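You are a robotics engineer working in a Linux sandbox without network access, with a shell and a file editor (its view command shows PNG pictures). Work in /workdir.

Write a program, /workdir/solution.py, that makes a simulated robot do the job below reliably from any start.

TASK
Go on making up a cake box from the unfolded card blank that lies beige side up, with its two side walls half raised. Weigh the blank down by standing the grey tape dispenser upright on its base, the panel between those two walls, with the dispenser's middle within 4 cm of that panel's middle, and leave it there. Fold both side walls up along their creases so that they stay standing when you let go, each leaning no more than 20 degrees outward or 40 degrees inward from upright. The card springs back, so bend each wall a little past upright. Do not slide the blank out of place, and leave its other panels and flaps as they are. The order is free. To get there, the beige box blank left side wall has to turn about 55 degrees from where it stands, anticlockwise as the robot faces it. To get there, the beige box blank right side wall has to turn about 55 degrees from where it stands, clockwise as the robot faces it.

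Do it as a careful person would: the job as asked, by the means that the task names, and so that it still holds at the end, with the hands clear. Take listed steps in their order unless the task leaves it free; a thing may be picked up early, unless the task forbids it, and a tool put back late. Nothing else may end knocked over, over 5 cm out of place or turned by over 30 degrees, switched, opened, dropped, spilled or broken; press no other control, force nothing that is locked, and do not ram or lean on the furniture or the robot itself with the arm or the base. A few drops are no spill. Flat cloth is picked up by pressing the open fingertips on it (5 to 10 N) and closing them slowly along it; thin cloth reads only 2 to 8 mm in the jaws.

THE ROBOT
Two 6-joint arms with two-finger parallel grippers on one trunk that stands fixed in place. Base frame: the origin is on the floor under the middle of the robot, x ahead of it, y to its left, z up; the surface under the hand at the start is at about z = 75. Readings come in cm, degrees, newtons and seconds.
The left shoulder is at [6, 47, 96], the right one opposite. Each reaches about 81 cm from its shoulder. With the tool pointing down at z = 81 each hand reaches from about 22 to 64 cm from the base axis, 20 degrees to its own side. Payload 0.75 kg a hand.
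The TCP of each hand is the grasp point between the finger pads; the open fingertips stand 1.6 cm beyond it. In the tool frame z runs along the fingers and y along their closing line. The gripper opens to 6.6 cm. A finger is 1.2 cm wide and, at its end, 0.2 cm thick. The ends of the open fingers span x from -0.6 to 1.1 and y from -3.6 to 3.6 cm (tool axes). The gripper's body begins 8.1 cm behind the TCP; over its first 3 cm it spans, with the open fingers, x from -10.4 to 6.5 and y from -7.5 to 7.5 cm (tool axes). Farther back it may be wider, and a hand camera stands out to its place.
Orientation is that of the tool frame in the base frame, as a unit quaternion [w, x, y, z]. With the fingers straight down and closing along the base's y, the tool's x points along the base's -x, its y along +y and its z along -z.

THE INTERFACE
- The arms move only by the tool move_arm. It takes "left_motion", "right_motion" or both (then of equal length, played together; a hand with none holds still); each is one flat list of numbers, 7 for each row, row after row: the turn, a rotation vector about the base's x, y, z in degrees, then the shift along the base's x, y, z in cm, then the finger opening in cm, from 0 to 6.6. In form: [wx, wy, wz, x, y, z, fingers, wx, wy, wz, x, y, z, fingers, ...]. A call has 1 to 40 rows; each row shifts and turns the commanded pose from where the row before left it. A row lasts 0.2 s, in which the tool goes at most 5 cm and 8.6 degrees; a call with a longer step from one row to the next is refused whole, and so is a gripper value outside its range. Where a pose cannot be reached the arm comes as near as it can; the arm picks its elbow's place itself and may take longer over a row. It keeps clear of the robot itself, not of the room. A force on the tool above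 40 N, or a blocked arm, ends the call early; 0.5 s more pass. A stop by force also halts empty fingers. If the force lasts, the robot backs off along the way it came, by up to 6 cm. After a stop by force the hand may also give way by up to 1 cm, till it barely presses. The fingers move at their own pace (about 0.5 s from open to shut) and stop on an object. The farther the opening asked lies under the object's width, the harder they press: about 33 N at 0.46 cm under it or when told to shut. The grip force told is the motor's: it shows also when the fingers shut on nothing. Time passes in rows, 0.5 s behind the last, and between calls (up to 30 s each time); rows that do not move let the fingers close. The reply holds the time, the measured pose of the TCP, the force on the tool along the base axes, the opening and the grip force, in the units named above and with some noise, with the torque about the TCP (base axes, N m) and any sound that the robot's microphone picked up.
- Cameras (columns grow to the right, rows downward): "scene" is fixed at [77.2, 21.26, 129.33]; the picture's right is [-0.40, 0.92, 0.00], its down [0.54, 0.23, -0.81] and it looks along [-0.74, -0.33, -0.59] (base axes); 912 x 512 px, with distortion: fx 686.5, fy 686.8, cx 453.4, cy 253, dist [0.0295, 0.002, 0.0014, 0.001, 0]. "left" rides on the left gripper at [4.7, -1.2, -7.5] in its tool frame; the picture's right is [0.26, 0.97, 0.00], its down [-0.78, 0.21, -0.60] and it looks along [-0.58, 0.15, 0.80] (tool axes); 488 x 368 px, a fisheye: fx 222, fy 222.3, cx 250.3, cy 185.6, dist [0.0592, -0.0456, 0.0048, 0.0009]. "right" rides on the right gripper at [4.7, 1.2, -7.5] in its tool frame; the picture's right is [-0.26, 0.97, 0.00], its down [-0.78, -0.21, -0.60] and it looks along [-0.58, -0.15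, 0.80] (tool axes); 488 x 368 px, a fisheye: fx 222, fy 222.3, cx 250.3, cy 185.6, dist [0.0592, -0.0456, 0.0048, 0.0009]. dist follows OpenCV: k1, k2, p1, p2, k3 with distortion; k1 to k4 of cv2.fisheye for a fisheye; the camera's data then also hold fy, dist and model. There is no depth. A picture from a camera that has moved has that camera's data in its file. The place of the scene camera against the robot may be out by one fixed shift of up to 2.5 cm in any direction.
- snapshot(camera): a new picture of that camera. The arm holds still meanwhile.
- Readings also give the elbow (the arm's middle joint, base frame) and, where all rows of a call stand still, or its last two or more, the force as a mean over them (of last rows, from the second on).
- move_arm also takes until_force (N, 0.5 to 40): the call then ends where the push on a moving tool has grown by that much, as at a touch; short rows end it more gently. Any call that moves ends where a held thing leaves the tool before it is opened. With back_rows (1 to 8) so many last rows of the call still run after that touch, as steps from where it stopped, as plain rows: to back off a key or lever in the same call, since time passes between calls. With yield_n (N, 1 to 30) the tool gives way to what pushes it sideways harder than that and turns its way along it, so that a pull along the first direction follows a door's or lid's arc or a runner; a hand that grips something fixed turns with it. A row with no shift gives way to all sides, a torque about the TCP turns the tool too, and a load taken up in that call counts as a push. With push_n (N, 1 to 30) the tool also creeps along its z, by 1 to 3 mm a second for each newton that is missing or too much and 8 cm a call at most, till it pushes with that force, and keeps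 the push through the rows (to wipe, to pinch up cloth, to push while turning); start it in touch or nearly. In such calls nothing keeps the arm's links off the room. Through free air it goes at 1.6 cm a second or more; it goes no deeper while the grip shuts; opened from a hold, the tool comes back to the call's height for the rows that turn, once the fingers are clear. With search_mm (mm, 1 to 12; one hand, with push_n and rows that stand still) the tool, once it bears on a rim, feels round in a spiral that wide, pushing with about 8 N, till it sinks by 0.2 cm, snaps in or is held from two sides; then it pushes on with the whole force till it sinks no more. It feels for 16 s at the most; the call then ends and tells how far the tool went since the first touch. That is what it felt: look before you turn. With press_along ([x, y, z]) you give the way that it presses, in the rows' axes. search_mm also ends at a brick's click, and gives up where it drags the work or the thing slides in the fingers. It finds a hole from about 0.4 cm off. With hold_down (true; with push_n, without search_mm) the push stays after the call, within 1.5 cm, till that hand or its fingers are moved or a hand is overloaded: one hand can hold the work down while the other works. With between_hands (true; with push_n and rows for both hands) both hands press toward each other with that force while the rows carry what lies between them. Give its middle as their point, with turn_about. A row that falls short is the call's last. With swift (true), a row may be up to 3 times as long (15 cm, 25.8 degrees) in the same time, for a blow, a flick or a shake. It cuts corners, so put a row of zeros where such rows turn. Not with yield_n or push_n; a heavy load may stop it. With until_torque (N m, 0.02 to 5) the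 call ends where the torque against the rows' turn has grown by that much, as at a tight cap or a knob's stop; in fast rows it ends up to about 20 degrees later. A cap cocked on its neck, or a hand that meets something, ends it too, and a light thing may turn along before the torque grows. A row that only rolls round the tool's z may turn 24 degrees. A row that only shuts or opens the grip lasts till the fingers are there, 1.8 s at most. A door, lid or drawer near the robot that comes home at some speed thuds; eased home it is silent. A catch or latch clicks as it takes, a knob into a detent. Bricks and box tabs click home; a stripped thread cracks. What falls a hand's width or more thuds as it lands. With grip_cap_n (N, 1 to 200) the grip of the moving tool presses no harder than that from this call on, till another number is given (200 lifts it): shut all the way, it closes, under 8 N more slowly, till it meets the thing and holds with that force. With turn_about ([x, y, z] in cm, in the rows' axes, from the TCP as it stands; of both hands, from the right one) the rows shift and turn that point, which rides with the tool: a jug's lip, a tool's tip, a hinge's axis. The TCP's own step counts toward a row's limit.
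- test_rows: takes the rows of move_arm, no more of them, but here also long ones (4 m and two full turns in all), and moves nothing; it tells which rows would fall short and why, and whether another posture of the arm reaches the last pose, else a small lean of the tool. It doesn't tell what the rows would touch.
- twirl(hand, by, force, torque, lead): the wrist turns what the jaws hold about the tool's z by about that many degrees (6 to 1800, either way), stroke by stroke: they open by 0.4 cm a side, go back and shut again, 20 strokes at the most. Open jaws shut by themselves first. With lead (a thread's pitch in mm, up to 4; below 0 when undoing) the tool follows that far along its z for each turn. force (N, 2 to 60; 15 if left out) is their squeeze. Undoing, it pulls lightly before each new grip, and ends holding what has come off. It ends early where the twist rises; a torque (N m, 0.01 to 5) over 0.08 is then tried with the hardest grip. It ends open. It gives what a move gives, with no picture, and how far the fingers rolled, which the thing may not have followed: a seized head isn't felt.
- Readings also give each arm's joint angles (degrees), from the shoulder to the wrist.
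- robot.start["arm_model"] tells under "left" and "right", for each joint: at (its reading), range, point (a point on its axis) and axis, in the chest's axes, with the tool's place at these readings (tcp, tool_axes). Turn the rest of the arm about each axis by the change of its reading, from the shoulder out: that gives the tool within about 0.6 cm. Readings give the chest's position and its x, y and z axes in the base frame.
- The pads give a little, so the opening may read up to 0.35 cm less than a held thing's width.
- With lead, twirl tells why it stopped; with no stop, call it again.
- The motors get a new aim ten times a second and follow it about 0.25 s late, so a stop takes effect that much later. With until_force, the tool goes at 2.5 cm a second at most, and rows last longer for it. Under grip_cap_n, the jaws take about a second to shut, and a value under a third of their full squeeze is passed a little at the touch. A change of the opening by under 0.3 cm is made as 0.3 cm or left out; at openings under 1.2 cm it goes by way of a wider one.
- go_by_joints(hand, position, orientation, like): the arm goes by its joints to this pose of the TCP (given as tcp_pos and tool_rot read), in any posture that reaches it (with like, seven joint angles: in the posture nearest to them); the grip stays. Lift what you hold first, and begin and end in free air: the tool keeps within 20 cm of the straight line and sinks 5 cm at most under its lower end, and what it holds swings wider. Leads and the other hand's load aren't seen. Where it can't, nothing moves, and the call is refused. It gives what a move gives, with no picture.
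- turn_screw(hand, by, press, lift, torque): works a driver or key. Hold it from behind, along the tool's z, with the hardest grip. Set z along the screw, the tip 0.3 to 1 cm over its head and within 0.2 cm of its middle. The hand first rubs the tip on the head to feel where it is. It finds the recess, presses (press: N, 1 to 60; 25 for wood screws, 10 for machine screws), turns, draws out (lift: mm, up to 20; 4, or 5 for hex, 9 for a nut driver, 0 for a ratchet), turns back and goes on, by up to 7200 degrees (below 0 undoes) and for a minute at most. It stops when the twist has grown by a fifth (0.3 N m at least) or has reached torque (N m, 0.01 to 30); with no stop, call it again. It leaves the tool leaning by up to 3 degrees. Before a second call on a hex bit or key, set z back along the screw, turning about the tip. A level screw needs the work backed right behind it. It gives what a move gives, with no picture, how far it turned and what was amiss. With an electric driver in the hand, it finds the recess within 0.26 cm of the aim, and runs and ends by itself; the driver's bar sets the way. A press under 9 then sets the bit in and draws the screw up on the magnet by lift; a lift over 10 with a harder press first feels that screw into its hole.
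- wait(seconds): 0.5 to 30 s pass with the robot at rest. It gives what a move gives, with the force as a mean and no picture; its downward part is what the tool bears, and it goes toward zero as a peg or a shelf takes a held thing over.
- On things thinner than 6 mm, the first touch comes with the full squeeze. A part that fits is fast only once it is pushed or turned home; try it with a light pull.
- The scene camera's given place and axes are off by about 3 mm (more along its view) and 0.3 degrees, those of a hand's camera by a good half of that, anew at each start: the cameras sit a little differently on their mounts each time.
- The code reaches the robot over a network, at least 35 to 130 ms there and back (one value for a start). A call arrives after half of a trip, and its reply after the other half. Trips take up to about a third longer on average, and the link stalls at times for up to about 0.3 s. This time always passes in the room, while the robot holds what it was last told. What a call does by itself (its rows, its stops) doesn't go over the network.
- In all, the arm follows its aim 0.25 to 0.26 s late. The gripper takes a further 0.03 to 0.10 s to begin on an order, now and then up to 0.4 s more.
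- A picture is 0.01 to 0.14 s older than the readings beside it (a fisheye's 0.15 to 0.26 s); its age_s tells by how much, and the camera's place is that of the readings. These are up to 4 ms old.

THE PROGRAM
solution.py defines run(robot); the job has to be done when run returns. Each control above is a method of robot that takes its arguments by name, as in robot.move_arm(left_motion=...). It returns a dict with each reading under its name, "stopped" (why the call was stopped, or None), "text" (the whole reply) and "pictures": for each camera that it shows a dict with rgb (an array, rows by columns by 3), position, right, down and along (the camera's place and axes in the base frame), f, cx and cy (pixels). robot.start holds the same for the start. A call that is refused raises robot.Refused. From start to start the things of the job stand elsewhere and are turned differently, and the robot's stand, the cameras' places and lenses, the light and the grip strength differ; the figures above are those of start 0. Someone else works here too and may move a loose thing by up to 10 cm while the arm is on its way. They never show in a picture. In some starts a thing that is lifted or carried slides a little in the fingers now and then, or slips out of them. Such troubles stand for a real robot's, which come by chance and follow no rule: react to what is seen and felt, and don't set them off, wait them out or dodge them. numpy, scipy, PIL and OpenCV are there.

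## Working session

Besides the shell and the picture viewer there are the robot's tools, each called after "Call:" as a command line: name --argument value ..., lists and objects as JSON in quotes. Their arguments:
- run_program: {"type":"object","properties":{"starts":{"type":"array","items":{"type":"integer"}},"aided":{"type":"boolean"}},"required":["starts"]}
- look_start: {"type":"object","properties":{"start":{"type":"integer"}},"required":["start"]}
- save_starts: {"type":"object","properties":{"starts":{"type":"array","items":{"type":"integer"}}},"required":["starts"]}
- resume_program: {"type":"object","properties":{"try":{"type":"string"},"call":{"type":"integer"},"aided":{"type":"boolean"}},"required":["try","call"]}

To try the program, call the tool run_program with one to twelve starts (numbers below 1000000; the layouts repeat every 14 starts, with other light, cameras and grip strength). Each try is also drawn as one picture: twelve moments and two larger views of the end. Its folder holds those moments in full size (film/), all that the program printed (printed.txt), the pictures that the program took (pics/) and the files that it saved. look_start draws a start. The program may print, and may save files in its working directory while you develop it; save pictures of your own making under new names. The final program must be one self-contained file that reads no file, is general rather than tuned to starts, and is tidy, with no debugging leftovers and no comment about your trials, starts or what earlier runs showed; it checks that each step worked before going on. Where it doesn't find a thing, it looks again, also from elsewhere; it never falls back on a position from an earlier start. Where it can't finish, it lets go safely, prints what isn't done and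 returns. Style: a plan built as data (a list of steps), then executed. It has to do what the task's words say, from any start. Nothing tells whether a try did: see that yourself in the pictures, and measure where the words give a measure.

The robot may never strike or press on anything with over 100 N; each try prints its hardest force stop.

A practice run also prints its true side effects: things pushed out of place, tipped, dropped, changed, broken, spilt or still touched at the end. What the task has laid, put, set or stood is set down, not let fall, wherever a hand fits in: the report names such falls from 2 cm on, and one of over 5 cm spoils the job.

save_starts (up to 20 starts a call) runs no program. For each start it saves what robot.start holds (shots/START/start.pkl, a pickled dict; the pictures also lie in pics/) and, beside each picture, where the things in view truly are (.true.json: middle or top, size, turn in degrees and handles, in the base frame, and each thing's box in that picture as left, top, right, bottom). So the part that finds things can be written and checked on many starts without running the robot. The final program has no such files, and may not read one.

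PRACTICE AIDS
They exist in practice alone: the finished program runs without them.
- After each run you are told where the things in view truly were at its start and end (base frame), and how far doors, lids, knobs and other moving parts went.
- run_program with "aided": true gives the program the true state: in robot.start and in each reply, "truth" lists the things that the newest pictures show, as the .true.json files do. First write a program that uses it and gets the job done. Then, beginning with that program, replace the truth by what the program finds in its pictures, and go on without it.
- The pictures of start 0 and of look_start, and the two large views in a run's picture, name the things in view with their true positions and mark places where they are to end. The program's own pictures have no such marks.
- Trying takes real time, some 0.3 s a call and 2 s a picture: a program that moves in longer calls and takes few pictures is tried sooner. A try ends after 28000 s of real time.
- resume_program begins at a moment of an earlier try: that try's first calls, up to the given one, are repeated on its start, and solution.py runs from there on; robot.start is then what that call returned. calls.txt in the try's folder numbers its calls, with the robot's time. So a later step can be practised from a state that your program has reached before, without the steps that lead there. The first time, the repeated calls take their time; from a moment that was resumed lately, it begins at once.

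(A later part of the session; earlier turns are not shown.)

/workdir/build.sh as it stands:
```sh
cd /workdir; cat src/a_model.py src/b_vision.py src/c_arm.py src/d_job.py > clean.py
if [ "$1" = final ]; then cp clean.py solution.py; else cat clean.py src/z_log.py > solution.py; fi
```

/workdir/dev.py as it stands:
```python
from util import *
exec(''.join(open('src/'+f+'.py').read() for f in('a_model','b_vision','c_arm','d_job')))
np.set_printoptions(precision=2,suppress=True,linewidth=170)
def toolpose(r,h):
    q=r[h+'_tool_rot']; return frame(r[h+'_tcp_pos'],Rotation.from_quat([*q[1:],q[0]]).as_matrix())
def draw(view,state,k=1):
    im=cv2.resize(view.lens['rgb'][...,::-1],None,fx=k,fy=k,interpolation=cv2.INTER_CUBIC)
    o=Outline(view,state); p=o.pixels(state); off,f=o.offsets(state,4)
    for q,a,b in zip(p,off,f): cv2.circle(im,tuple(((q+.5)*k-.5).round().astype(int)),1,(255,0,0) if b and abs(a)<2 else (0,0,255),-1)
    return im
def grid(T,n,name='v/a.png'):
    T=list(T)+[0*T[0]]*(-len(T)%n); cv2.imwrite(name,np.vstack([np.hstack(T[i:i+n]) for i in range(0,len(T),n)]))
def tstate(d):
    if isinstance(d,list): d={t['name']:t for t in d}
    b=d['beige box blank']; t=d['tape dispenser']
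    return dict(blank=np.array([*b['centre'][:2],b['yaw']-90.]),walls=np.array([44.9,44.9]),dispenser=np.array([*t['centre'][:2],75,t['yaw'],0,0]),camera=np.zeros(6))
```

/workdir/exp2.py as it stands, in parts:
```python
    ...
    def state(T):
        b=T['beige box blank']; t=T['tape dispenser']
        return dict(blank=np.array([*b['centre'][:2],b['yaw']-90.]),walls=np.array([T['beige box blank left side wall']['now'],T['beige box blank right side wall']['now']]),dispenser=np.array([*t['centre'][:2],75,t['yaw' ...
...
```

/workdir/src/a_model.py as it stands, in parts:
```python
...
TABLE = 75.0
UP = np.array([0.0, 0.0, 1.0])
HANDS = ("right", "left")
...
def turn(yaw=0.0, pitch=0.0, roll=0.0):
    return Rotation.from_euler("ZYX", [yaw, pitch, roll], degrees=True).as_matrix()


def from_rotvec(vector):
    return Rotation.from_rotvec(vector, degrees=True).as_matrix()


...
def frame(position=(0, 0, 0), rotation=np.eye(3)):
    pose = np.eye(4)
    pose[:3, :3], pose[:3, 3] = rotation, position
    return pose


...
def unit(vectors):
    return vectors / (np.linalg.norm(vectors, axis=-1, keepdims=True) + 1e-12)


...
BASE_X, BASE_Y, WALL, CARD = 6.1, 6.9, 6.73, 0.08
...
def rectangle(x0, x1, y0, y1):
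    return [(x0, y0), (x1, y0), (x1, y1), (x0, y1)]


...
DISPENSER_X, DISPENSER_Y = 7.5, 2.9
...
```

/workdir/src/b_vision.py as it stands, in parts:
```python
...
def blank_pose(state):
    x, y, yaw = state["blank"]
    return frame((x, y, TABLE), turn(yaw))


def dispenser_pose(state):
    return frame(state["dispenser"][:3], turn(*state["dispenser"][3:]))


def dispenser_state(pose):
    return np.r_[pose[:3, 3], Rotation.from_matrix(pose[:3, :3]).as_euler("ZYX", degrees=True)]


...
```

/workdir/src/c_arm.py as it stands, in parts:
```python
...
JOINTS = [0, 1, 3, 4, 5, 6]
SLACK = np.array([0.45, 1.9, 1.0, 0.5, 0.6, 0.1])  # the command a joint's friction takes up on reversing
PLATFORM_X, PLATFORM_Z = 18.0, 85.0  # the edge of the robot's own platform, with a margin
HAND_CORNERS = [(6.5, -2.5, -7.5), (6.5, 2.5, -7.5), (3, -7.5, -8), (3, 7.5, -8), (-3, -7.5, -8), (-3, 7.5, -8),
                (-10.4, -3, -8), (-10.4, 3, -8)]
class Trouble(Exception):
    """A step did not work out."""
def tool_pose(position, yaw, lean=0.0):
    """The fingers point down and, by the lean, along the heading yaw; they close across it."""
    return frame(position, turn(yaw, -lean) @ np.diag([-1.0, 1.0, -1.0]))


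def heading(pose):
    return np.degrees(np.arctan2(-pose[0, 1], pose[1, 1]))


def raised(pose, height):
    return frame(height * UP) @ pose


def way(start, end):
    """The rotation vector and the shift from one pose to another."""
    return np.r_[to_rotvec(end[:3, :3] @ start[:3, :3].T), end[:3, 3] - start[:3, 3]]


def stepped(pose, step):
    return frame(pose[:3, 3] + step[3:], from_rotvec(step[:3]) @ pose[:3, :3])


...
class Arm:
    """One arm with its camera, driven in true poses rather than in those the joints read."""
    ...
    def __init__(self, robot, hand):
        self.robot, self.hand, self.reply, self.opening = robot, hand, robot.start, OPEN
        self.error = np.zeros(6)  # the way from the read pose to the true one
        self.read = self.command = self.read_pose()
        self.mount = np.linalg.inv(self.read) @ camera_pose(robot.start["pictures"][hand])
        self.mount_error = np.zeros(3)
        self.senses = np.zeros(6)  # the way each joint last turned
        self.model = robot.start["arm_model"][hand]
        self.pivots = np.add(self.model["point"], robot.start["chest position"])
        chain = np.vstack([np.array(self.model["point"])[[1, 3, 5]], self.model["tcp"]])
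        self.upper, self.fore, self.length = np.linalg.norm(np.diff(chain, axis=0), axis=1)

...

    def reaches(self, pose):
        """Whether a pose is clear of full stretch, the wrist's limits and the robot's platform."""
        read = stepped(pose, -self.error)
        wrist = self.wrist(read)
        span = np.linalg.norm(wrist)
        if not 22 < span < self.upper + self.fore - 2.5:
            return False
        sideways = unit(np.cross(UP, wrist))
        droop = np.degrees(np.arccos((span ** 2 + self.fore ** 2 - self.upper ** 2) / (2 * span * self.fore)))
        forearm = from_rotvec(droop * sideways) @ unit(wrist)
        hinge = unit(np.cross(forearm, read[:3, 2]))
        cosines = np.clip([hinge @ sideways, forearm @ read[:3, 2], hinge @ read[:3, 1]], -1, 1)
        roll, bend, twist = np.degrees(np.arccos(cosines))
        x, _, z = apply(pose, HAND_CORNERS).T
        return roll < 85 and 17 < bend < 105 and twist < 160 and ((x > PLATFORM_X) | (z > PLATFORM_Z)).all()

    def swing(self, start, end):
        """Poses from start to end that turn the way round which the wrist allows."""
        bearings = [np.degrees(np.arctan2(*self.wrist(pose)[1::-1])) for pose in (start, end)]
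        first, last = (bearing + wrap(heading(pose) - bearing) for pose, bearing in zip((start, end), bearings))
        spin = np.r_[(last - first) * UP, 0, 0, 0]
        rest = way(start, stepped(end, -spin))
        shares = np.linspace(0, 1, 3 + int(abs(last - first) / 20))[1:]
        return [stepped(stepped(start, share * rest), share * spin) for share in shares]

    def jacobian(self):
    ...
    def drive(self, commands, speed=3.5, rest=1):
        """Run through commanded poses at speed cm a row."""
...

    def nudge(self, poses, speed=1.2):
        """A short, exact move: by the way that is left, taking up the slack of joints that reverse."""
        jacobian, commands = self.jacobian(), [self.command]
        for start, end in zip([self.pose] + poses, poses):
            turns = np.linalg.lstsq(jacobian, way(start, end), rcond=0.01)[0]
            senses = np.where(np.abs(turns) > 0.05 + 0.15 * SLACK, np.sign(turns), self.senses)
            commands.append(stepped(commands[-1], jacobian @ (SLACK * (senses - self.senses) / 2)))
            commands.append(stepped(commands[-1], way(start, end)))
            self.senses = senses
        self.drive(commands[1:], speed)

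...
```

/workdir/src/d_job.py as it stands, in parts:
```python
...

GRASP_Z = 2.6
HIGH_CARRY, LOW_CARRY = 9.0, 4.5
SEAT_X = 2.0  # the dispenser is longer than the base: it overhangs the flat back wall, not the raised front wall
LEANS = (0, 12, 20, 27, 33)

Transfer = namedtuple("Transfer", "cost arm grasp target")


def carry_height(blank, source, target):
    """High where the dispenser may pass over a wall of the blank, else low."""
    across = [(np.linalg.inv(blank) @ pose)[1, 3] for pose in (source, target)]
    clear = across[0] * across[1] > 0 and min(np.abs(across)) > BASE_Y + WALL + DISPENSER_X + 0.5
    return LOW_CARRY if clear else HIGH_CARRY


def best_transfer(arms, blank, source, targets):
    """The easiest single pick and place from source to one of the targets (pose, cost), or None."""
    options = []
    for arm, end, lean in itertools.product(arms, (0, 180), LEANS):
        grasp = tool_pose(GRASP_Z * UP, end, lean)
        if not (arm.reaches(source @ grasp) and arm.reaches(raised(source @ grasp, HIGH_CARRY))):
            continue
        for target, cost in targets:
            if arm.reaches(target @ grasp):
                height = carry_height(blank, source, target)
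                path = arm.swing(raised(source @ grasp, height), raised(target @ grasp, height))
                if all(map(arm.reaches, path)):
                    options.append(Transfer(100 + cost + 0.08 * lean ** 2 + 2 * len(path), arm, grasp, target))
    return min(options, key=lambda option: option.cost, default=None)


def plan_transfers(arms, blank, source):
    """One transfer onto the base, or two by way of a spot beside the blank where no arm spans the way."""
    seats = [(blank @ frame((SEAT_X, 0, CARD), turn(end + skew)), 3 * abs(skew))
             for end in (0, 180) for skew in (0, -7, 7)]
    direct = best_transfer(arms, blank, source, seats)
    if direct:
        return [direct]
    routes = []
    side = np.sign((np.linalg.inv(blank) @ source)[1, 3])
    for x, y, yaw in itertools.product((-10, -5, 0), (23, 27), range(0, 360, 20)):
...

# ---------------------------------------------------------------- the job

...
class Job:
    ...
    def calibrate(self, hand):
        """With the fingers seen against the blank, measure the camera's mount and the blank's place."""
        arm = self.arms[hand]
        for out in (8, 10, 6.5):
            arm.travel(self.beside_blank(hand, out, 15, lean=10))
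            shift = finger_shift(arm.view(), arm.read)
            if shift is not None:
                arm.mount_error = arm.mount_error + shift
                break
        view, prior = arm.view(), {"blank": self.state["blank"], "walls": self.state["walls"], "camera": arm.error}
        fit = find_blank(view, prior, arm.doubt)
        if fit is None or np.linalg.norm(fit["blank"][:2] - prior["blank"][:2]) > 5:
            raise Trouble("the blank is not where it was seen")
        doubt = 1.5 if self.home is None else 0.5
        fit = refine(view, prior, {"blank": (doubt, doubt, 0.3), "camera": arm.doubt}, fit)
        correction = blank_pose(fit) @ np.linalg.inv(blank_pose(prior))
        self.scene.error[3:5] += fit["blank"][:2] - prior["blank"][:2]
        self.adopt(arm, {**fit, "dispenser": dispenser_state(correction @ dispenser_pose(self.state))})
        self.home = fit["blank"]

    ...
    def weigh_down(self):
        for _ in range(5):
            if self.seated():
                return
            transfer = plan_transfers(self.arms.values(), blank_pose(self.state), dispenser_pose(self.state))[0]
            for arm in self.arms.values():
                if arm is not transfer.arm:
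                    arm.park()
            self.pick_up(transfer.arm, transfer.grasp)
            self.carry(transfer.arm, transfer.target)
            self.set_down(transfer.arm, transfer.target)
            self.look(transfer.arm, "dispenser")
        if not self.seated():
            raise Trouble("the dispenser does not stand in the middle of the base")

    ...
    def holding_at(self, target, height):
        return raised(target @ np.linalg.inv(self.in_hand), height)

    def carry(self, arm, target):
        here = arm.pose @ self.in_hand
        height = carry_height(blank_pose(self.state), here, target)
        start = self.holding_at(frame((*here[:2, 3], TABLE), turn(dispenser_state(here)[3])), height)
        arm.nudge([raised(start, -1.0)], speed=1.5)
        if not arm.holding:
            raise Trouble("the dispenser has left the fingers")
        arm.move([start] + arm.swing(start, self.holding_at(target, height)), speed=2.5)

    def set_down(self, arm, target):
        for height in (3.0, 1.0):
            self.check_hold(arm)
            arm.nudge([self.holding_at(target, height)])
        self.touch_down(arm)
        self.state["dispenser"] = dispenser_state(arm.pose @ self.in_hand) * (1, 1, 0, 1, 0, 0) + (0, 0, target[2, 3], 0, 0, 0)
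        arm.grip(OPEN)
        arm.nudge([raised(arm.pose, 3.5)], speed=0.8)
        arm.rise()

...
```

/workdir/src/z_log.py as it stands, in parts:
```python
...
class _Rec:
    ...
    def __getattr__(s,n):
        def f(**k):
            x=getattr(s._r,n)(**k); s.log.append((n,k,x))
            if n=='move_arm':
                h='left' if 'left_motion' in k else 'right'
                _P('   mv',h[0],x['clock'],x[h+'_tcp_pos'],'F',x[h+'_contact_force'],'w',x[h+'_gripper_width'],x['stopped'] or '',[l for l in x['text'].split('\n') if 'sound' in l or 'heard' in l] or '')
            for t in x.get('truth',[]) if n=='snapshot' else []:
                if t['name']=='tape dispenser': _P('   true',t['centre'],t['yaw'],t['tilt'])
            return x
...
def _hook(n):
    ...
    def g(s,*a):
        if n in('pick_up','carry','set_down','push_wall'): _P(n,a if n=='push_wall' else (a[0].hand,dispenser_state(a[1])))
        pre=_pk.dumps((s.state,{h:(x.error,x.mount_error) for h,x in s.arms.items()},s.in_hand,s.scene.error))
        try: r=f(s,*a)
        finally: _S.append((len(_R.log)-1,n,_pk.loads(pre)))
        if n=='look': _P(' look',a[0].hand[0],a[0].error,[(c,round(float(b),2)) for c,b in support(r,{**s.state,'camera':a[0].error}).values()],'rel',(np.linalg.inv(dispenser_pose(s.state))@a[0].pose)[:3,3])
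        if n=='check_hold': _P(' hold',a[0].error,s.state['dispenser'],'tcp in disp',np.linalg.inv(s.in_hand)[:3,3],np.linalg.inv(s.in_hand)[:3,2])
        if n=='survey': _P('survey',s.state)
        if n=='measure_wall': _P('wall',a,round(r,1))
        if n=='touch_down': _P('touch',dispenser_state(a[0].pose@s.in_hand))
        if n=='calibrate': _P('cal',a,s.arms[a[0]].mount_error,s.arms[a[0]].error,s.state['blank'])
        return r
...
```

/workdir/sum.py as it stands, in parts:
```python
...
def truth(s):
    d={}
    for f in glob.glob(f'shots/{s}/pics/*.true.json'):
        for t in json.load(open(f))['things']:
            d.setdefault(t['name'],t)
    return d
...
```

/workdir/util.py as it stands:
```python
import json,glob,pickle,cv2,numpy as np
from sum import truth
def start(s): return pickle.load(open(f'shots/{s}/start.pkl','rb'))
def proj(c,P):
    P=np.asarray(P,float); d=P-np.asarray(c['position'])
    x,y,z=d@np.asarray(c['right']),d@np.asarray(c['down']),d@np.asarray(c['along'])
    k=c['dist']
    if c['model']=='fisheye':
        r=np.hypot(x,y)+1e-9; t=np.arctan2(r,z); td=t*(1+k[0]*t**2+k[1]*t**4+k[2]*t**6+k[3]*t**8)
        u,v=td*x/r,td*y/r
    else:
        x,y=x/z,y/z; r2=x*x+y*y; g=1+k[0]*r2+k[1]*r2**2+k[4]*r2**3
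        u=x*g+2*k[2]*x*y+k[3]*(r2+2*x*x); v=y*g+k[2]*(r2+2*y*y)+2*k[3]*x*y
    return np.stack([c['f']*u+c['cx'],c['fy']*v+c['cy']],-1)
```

View /workdir/v/a.png

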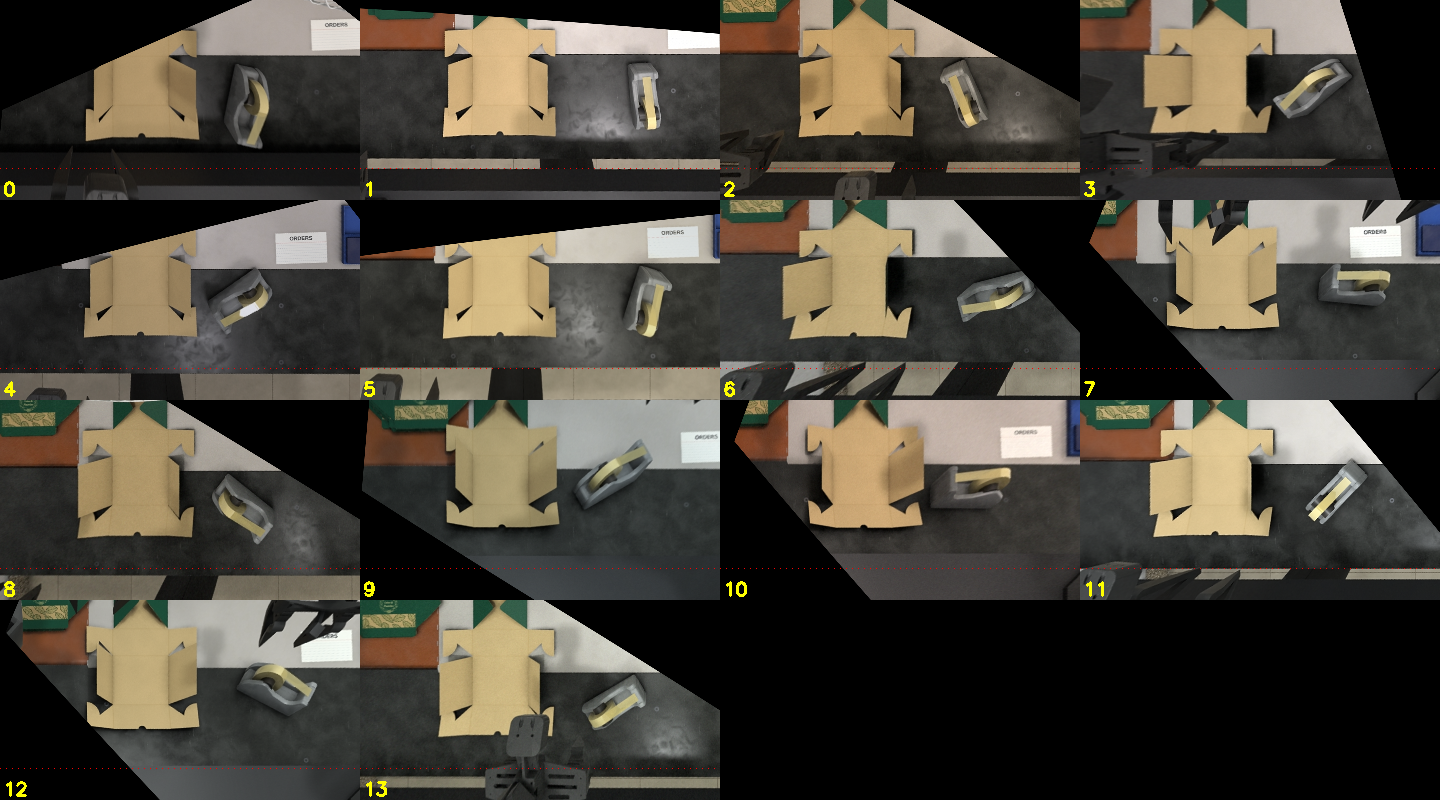

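```bash
cd /workdir && python3 - <<'E'
import re
p='src/c_arm.py'; s=open(p).read()
a=s.index('    def reaches(self, pose):'); b=s.index('    def swing(')
s=s[:a]+'''    def strain(self, poses):
        """How hard poses are to reach: infinitely so at full stretch, the wrist's limits or the robot's platform."""
        axes = from_rotvec(-self.error[:3]) @ poses[:, :3, :3]
        wrist = poses[:, :3, 3] - self.error[3:] - self.length * axes[..., 2] - self.pivots[1]
        span = np.linalg.norm(wrist, axis=1, keepdims=True)
        sideways = unit(np.cross(UP, wrist))
        droop = np.arccos(np.clip((span ** 2 + self.fore ** 2 - self.upper ** 2) / (2 * span * self.fore), -1, 1))
        forearm = (np.cos(droop) * wrist + np.sin(droop) * np.cross(sideways, wrist)) / span
        hinge = unit(np.cross(forearm, axes[..., 2]))
        cosines = np.sum([hinge * sideways, forearm * axes[..., 2], hinge * axes[..., 1]], axis=2)
        roll, bend, twist = np.degrees(np.arccos(np.clip(cosines, -1, 1)))
        x, _, z = np.moveaxis(poses[:, :3, :3] @ np.transpose(HAND_CORNERS) + poses[:, :3, 3:], 1, 0)
        spare = self.upper + self.fore - span[:, 0]
        possible = ((spare > 2.5) & (spare < 38) & (roll < 85) & (bend > 17) & (bend < 105) & (twist < 160)
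                    & ((x > PLATFORM_X) | (z > PLATFORM_Z)).all(1))
        return np.where(possible, 3 * np.maximum(10.5 - spare, 0) ** 2, np.inf)

'''+s[b:]
open(p,'w').write(s)
p='src/d_job.py'; s=open(p).read()
a=s.index('GRASP_Z = 2.6'); b=s.index('# ---------------------------------------------------------------- the job')
s=s[:a]+'''GRASP_Z = 2.6
HIGH_CARRY, LOW_CARRY = 7.5, 4.0
SEAT_X = 2.0  # the dispenser is longer than the base: it overhangs the flat back wall, not the raised front wall
GRASPS = [(0, lean) for lean in (0, 12, 20, 27, 33)] + [(180, lean) for lean in (0, 12, 20, 27, 33, 40)]

Transfer = namedtuple("Transfer", "cost arm grasp source target")


def footprint_gap(poses, half_x, half_y):
    """How far dispensers (poses in the blank's frame) stay from a strip that begins half_x before its middle."""
    corners = np.array(rectangle(-DISPENSER_X, DISPENSER_X, -DISPENSER_Y, DISPENSER_Y))
    rim = np.linspace(corners, np.roll(corners, 1, axis=0), 12).reshape(-1, 2)
    x, y = np.moveaxis(poses[:, :2, :2] @ rim.T + poses[:, :2, 3:], 1, 0)
    return np.hypot(np.maximum(-half_x - x, 0), np.maximum(np.abs(y) - half_y, 0)).min(1)


def carry_path(arm, blank, grasp, source, target):
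    """The hand's poses on the way: high where the dispenser passes over a side wall, else low."""
    path = np.array([source @ grasp] + arm.swing(source @ grasp, target @ grasp))
    gaps = footprint_gap(np.linalg.inv(blank) @ path @ np.linalg.inv(grasp), BASE_X, BASE_Y + WALL)
    return raised(path, LOW_CARRY if gaps.min() > 0.5 else HIGH_CARRY)


def best_transfers(arms, blank, sources, targets, extra=0.0):
    """The easiest pick and place from each source to its target, with extra costs added; None where there is none."""
    sources, targets = np.broadcast_arrays(sources, targets)
    ways = [(arm, tool_pose(GRASP_Z * UP, end, lean), 150 + 0.07 * lean ** 2) for arm in arms for end, lean in GRASPS]
    costs = np.array([cost + extra + arm.strain(sources @ grasp) + arm.strain(targets @ grasp)
                      for arm, grasp, cost in ways])
    for source, target, own in zip(sources, targets, costs.T):
        options = (Transfer(own[i], *ways[i][:2], source, target) for i in np.argsort(own) if np.isfinite(own[i]))
        yield next((option for option in options
                    if option.arm.strain(carry_path(option.arm, blank, option.grasp, source, target)).max() < np.inf),
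                   None)


def plan_transfers(arms, blank, source):
    """The easiest route onto the base: one transfer, or two by way of a free spot beside the blank."""
    skews = np.array([0, -7, 7] * 2)
    seats = np.array([blank @ frame((SEAT_X, 0, CARD), turn(yaw)) for yaw in skews + np.repeat((0, 180), 3)])
    places = np.array(list(itertools.product((-16.5, -15, -13, -10, -6, -2), (13, 16, 18, 20, 22, 25, 29), range(0, 360, 15))))
    side = np.sign((np.linalg.inv(blank) @ source)[1, 3])
    spots = np.array([frame((x, side * y, 0), turn(yaw)) for x, y, yaw in places])
    spots = spots[footprint_gap(spots, BASE_X + WALL, BASE_Y + WALL) > 1.7]
    toward_edge = 3 * np.maximum(-11 - spots[:, 0, 3], 0) ** 2
    routes = [[transfer] for transfer in best_transfers(arms, blank, source, seats, 3 * np.abs(skews)) if transfer]
    for first in filter(None, best_transfers(arms, blank, source, blank @ spots, toward_edge)):
        routes += [[first, second] for second in best_transfers(arms, blank, first.target, seats, 3 * np.abs(skews)) if second]
    if not routes:
        raise Trouble("no arm can take the dispenser to the base")
    return min(routes, key=lambda route: sum(transfer.cost for transfer in route))


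'''+s[b:]
open(p,'w').write(s)
E
cat > t7.py <<'E'
from dev import *
import time,types,sys
from multiprocessing import Pool
def f(s):
    rb=types.SimpleNamespace(start=start(s)); A=[Arm(rb,h) for h in HANDS]; st=tstate(truth(s)); t=time.time()
    try: p=plan_transfers(A,blank_pose(st),dispenser_pose(st))
    except Trouble: return f'{s} none'
    return f'{s} {st["blank"][:2]} '+' | '.join(f"{x.arm.hand} c{x.cost:.0f} lean {np.degrees(np.arccos(-x.grasp[2,2])):.0f} end {heading(x.grasp):.0f} {dispenser_state(np.linalg.inv(blank_pose(st))@x.target)[[0,1,3]]} span {np.linalg.norm(x.arm.wrist(x.source@x.grasp)):.1f} {np.linalg.norm(x.arm.wrist(x.target@x.grasp)):.1f}" for x in p)+f' {time.time()-t:.1f}s'
print('\n'.join(Pool().map(f,range(14))))
E
nproc; OMP_NUM_THREADS=1 python3 t7.py
```

```text
2
0 [33.4  9.1] right c150 lean 0 end -0 [ -6. -25. 105.] span 39.4 37.8 | left c302 lean 40 end 180 [  2.   0. 180.] span 53.7 41.5 2.5s
1 [38.1 18.1] right c150 lean 0 end -0 [-10. -20. 165.] span 41.8 50.3 | left c163 lean 12 end 180 [2. 0. 0.] span 51.1 48.0 3.0s
2 [38.9  9.3] right c150 lean 0 end -0 [-10. -25. 105.] span 42.6 38.8 | left c309 lean 40 end 180 [  2.   0. 180.] span 54.1 43.8 2.3s
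3 [38.1 12.2] left c384 lean 33 end -0 [2. 0. 0.] span 57.3 41.9 2.6s
4 [46.8  5.1] right c198 lean 0 end -0 [-15. -18. 135.] span 46.9 42.8 | left c306 lean 40 end 180 [  2.   0. 180.] span 53.6 51.6 2.3s
5 [45.4  3.2] right c419 lean 33 end -0 [2. 0. 7.] span 47.3 57.7 2.6s
6 [43.9 16.6] right c162 lean 0 end -0 [-13. -20. 135.] span 45.6 50.2 | left c175 lean 12 end 180 [  2.   0. 180.] span 52.3 46.9 2.9s
7 [40.4  3.7] right c340 lean 33 end -0 [2. 0. 7.] span 44.0 55.7 2.9s
8 [47.3  4.1] right c198 lean 0 end -0 [-15. -18. 135.] span 44.2 42.3 | left c346 lean 40 end 180 [  2.   0. 180.] span 54.7 52.7 2.1s
9 [41.7 16.5] left c288 lean 40 end 180 [  2.   0. 180.] span 53.0 39.4 2.8s
10 [40.5  1.4] right c285 lean 33 end -0 [2. 0. 7.] span 46.1 53.7 2.8s
11 [40.6 12.9] right c162 lean 0 end -0 [-13. -20. 135.] span 44.2 45.4 | left c190 lean 20 end 180 [  2.   0. 180.] span 52.1 45.3 2.5s
12 [41.5  6.5] right c162 lean 0 end -0 [-13. -20. 135.] span 39.1 40.4 | left c295 lean 33 end 180 [  2.   0. 180.] span 54.9 48.5 2.2s
13 [42.7  9.1] right c162 lean 0 end -0 [-13. -20. -45.] span 42.4 43.2 | left c247 lean 33 end -0 [2. 0. 0.] span 52.7 47.0 2.2s
```

```bash
cd /workdir && python3 - <<'E'
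p='src/c_arm.py'; s=open(p).read()
s=s.replace("3 * np.maximum(10.5 - spare, 0) ** 2","0.8 * np.maximum(10.5 - spare, 0) ** 3")
s=s.replace('''SLACK = np.array([0.45, 1.9, 1.0, 0.5, 0.6, 0.1])  # the command a joint's friction takes up on reversing
''','')
s=s.replace('''        self.senses = np.zeros(6)  # the way each joint last turned
''','''        self.senses = np.zeros(6)  # the way each joint last turned
        self.slack = np.zeros(6)  # how much command each joint's friction takes up on reversing
''')
s=s.replace("SLACK","self.slack")
s=s.replace('''    def nudge(self''','''    def measure_slack(self):
        """Rock all joints to and fro in free air, and see how far they trail the command."""
        middle, rock, lags = self.command, self.jacobian() @ np.full(6, 2.0), []
        for sense in (1, -1):
            self.drive([stepped(middle, -sense * rock), stepped(middle, sense * rock)], speed=2.0)
            lags.append(np.linalg.solve(self.jacobian(), way(self.read, self.command)))
        self.slack = np.clip(0.9 * (lags[0] - lags[1]), 0, 4)

    def nudge(self''')
open(p,'w').write(s)
p='src/d_job.py'; s=open(p).read()
s=s.replace('''            self.carry(transfer.arm, transfer.target)
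''','''            self.carry(transfer.arm, transfer.target)
''')
a=s.index('    def carry(self'); b=s.index('    def set_down(')
s=s[:a]+'''    def carry(self, arm, target):
        here = dispenser_state(arm.pose @ self.in_hand)
        source = frame((*here[:2], TABLE), turn(here[3]))
        path = carry_path(arm, blank_pose(self.state), np.linalg.inv(self.in_hand), source, target)
        for pose in [self.holding_at(source, 2.0)] * (here[2] < TABLE + 1) + list(path):
            arm.nudge([pose], speed=2.0)
            if not arm.holding:
                raise Trouble("the dispenser has left the fingers")

'''+s[b:]
s=s.replace("[self.holding_at(source, 2.0)] * (here[2] < TABLE + 1)","[self.holding_at(source, 2.0)] * int(here[2] < TABLE + 1)")
s=s.replace('''                break
        view, prior = arm.view(), {"blank"''','''                break
        arm.measure_slack()
        view, prior = arm.view(), {"blank"''')
open(p,'w').write(s)
p='src/c_arm.py'; s=open(p).read()
s=s.replace("shares = np.linspace(0, 1, 3 + int(abs(last - first) / 20))[1:]","shares = np.linspace(0, 1, 2 + int(max(abs(last - first) / 25, np.linalg.norm(rest[3:]) / 7)))[1:]")
open(p,'w').write(s)
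p='src/z_log.py'; s=open(p).read()
s=s.replace("s.arms[a[0]].error,s.state['blank'])","s.arms[a[0]].error,s.state['blank'],'slack',s.arms[a[0]].slack)")
s=s.replace("'F',x[h+'_contact_force'],","'F%.0f'%np.linalg.norm(x[h+'_contact_force']),x[h+'_contact_force'][2],")
open(p,'w').write(s)
E
OMP_NUM_THREADS=1 python3 t7.py; sh build.sh
```

```text
0 [33.4  9.1] right c150 lean 0 end -0 [ -6. -25. 105.] span 39.4 37.8 | left c301 lean 40 end 180 [  2.   0. 180.] span 53.7 41.5 2.5s
1 [38.1 18.1] right c150 lean 0 end -0 [-10. -20. 165.] span 41.8 50.3 | left c161 lean 12 end 180 [2. 0. 0.] span 51.1 48.0 3.0s
2 [38.9  9.3] right c150 lean 0 end -0 [-10. -25. 105.] span 42.6 38.8 | left c312 lean 40 end 180 [  2.   0. 180.] span 54.1 43.8 2.4s
3 [38.1 12.2] right c150 lean 0 end -0 [-10. -22. 150.] span 45.2 43.3 | left c245 lean 33 end 180 [  2.   0. 180.] span 52.9 41.9 2.6s
4 [46.8  5.1] right c198 lean 0 end -0 [-15. -18. 135.] span 46.9 42.8 | left c299 lean 40 end 180 [  2.   0. 180.] span 53.6 51.6 2.3s
5 [45.4  3.2] right c241 lean 0 end -0 [-16.5 -18.  105. ] span 38.4 39.5 | left c297 lean 40 end 180 [  2.   0. 180.] span 53.2 52.4 2.6s
6 [43.9 16.6] right c162 lean 0 end -0 [-13. -20. 135.] span 45.6 50.2 | left c169 lean 12 end 180 [  2.   0. 180.] span 52.3 46.9 2.9s
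7 [40.4  3.7] right c385 lean 33 end -0 [2. 0. 7.] span 44.0 55.7 2.9s
8 [47.3  4.1] right c241 lean 0 end -0 [-16.5 -18.  105. ] span 44.2 41.4 | left c299 lean 40 end 180 [  2.   0. 180.] span 53.1 52.7 2.1s
9 [41.7 16.5] left c282 lean 40 end 180 [  2.   0. 180.] span 53.0 39.4 2.9s
10 [40.5  1.4] right c284 lean 33 end -0 [2. 0. 7.] span 46.1 53.7 3.1s
11 [40.6 12.9] right c162 lean 0 end -0 [-13. -20. 135.] span 44.2 45.4 | left c184 lean 20 end 180 [  2.   0. 180.] span 52.1 45.3 2.8s
12 [41.5  6.5] right c162 lean 0 end -0 [-13. -20. 135.] span 39.1 40.4 | left c313 lean 33 end 180 [  2.   0. 180.] span 54.9 48.5 2.4s
13 [42.7  9.1] right c162 lean 0 end -0 [-13. -20. -45.] span 42.4 43.2 | left c241 lean 33 end -0 [2. 0. 0.] span 52.7 47.0 2.4s
```

Call:
run_program --starts '[1]' --aided true

```text
start 1: the program ran to its end; ended at 179 s after 114 calls; force stops 3, the hardest at 40 N; side effects: none; picture: runs/007_start1/film.png
truly, at the start (base frame, cm): tape dispenser middle [35.1, -17.0, 78.6], turned -175.0 degrees; beige box blank middle [38.1, 18.1, 75.0], turned 90.0 degrees; beige box blank left side wall middle [38.1, 8.8, 77.4], turned to 44.9 degrees (shut 90.0, open 0.0); beige box blank right side wall middle [38.1, 27.4, 77.4], turned to 44.9 degrees (shut 90.0, open 0.0); beige box blank left front hook flap middle [28.2, 7.7, 76.2], turned to 6.5 degrees (shut 90.0, open 0.0); beige box blank right front hook flap middle [28.3, 28.5, 76.4], turned to 10.5 degrees (shut 90.0, open 0.0); beige box blank right back hook flap middle [48.1, 28.5, 75.6], turned to 8.6 degrees (shut 90.0, open 0.0); top green box blank tuck flap middle [54.8, 41.3, 75.8], turned to -0.1 degrees (shut 90.0, open 0.0); green box blank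 tuck flap middle [54.5, 42.0, 75.4], turned to 0.0 degrees (shut 90.0, open 0.0); green box blank tuck flap middle [55.1, 42.6, 75.6], turned to -0.0 degrees (shut 90.0, open 0.0); green box blank tuck flap middle [55.2, 44.6, 75.2], turned to 0.0 degrees (shut 90.0, open 0.0); beige box blank front wall middle [28.7, 18.1, 75.7], turned to 11.5 degrees (shut 90.0, open 0.0); top green box blank lid middle [61.8, 41.4, 75.8], turned to 0.0 degrees (shut 90.0, open 0.0); beige box blank left back hook flap middle [48.1, 7.7, 75.4], turned to 5.6 degrees (shut 90.0, open 0.0); top green box blank right dust flap middle [61.6, 50.3, 75.8], turned to -0.0 degrees (shut 90.0, open 0.0); top green box blank left dust flap middle [62.0, 32.5, 75.8], turned to 0.0 degrees (shut 90.0, open 0.0)
truly, at the end (base frame, cm): tape dispenser middle [40.5, 17.8, 78.7], turned 0.0 degrees; beige box blank middle [38.2, 18.1, 75.0], turned 90.0 degrees; beige box blank left side wall middle [38.2, 10.3, 78.3], turned to 75.2 degrees (shut 90.0, open 0.0); beige box blank right side wall middle [38.2, 27.4, 77.4], turned to 44.7 degrees (shut 90.0, open 0.0); beige box blank left front hook flap middle [28.3, 7.6, 76.2], turned to 6.6 degrees (shut 90.0, open 0.0); beige box blank left back hook flap middle [48.2, 7.6, 75.4], turned to 5.7 degrees (shut 90.0, open 0.0); beige box blank front wall middle [28.8, 18.1, 75.7], turned to 11.3 degrees (shut 90.0, open 0.0); beige box blank back wall middle [47.7, 18.0, 75.0], turned to 0.0 degrees (shut 90.0, open 0.0); beige box blank right back hook flap middle [48.2, 28.4, 75.6], turned to 8.7 degrees (shut 90.0, open 0.0); beige box blank left dust flap middle [57.0, 13.4, 75.7], turned to 163.3 degrees (shut 90.0, open 0.0); beige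 box blank right dust flap middle [57.0, 22.7, 75.7], turned to 163.3 degrees (shut 90.0, open 0.0); beige box blank lid middle [57.0, 18.0, 75.0], turned to -0.0 degrees (shut 90.0, open 0.0); beige box blank right front hook flap middle [28.4, 28.4, 76.4], turned to 10.6 degrees (shut 90.0, open 0.0); beige box blank tuck flap middle [63.9, 18.0, 75.5], turned to 26.0 degrees (shut 90.0, open 0.0); top green box blank left dust flap middle [62.0, 32.5, 75.8], turned to 0.0 degrees (shut 90.0, open 0.0); top green box blank tuck flap middle [54.8, 41.3, 75.8], turned to -0.1 degrees (shut 90.0, open 0.0)
truly, parts that move: beige box blank left side wall turns from 90 (shut) to 0 (open) degrees: 44.9 at the start, 44.8 to 89.6 on the way, 75.2 at the end; beige box blank right side wall turns from 90 (shut) to 0 (open) degrees: 44.9 at the start, 44.6 to 44.9 on the way, 44.7 at the end; beige box blank left front hook flap turns from 90 (shut) to 0 (open) degrees: 6.5 at the start, 6.5 to 6.6 on the way, 6.6 at the end; beige box blank right front hook flap turns from 90 (shut) to 0 (open) degrees: 10.5 at the start, 10.5 to 10.6 on the way, 10.6 at the end; beige box blank right back hook flap turns from 90 (shut) to 0 (open) degrees: 8.6 at the start, 8.6 to 8.7 on the way, 8.7 at the end; top green box blank tuck flap turns from 90 (shut) to 0 (open) degrees: -0.1 at the start, -0.1 to -0.1 on the way, -0.1 at the end; green box blank tuck flap turns from 90 (shut) to 0 (open) degrees: 0 at the start, 0 to 0 on the way, 0 at the end; green box blank tuck flap turns from 90 (shut) to 0 (open) degrees: -0 at the start, -0 to -0 on the way, -0 at the end
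calibrate the left hand: the blank is not where it was seen
calibrate the left hand: the blank is not where it was seen
stand the dispenser on the base: the fingers do not line up with the dispenser
fold up the side wall on the robot's right: the right arm was stopped: stopped in row 8 (right hand): the force on the tool passed its limit at 40 N (the readings are from after the stop) (hand on the other arm); the commanded pose is now the measured one
fold up the side wall on the robot's right: the right arm was stopped: stopped in row 9 (right hand): the arm was blocked (hand on the other arm); the commanded pose is now the measured one
fold up the side wall on the robot's right: the right arm was stopped: stopped in row 3 (right hand): the force on the tool passed its limit at 40 N (the readings are from after the stop) (hand on the other arm); the commanded pose is now the measured one
let go: the right arm was stopped: stopped in row 4 (right hand): the force on the tool passed its limit at 40 N (the readings are from after the stop) (hand on the other arm); the commanded pose is now the measured one
Not done: fold up the side wall on the robot's right; fold up the side wall on the robot's left; check the result with the hands clear
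```

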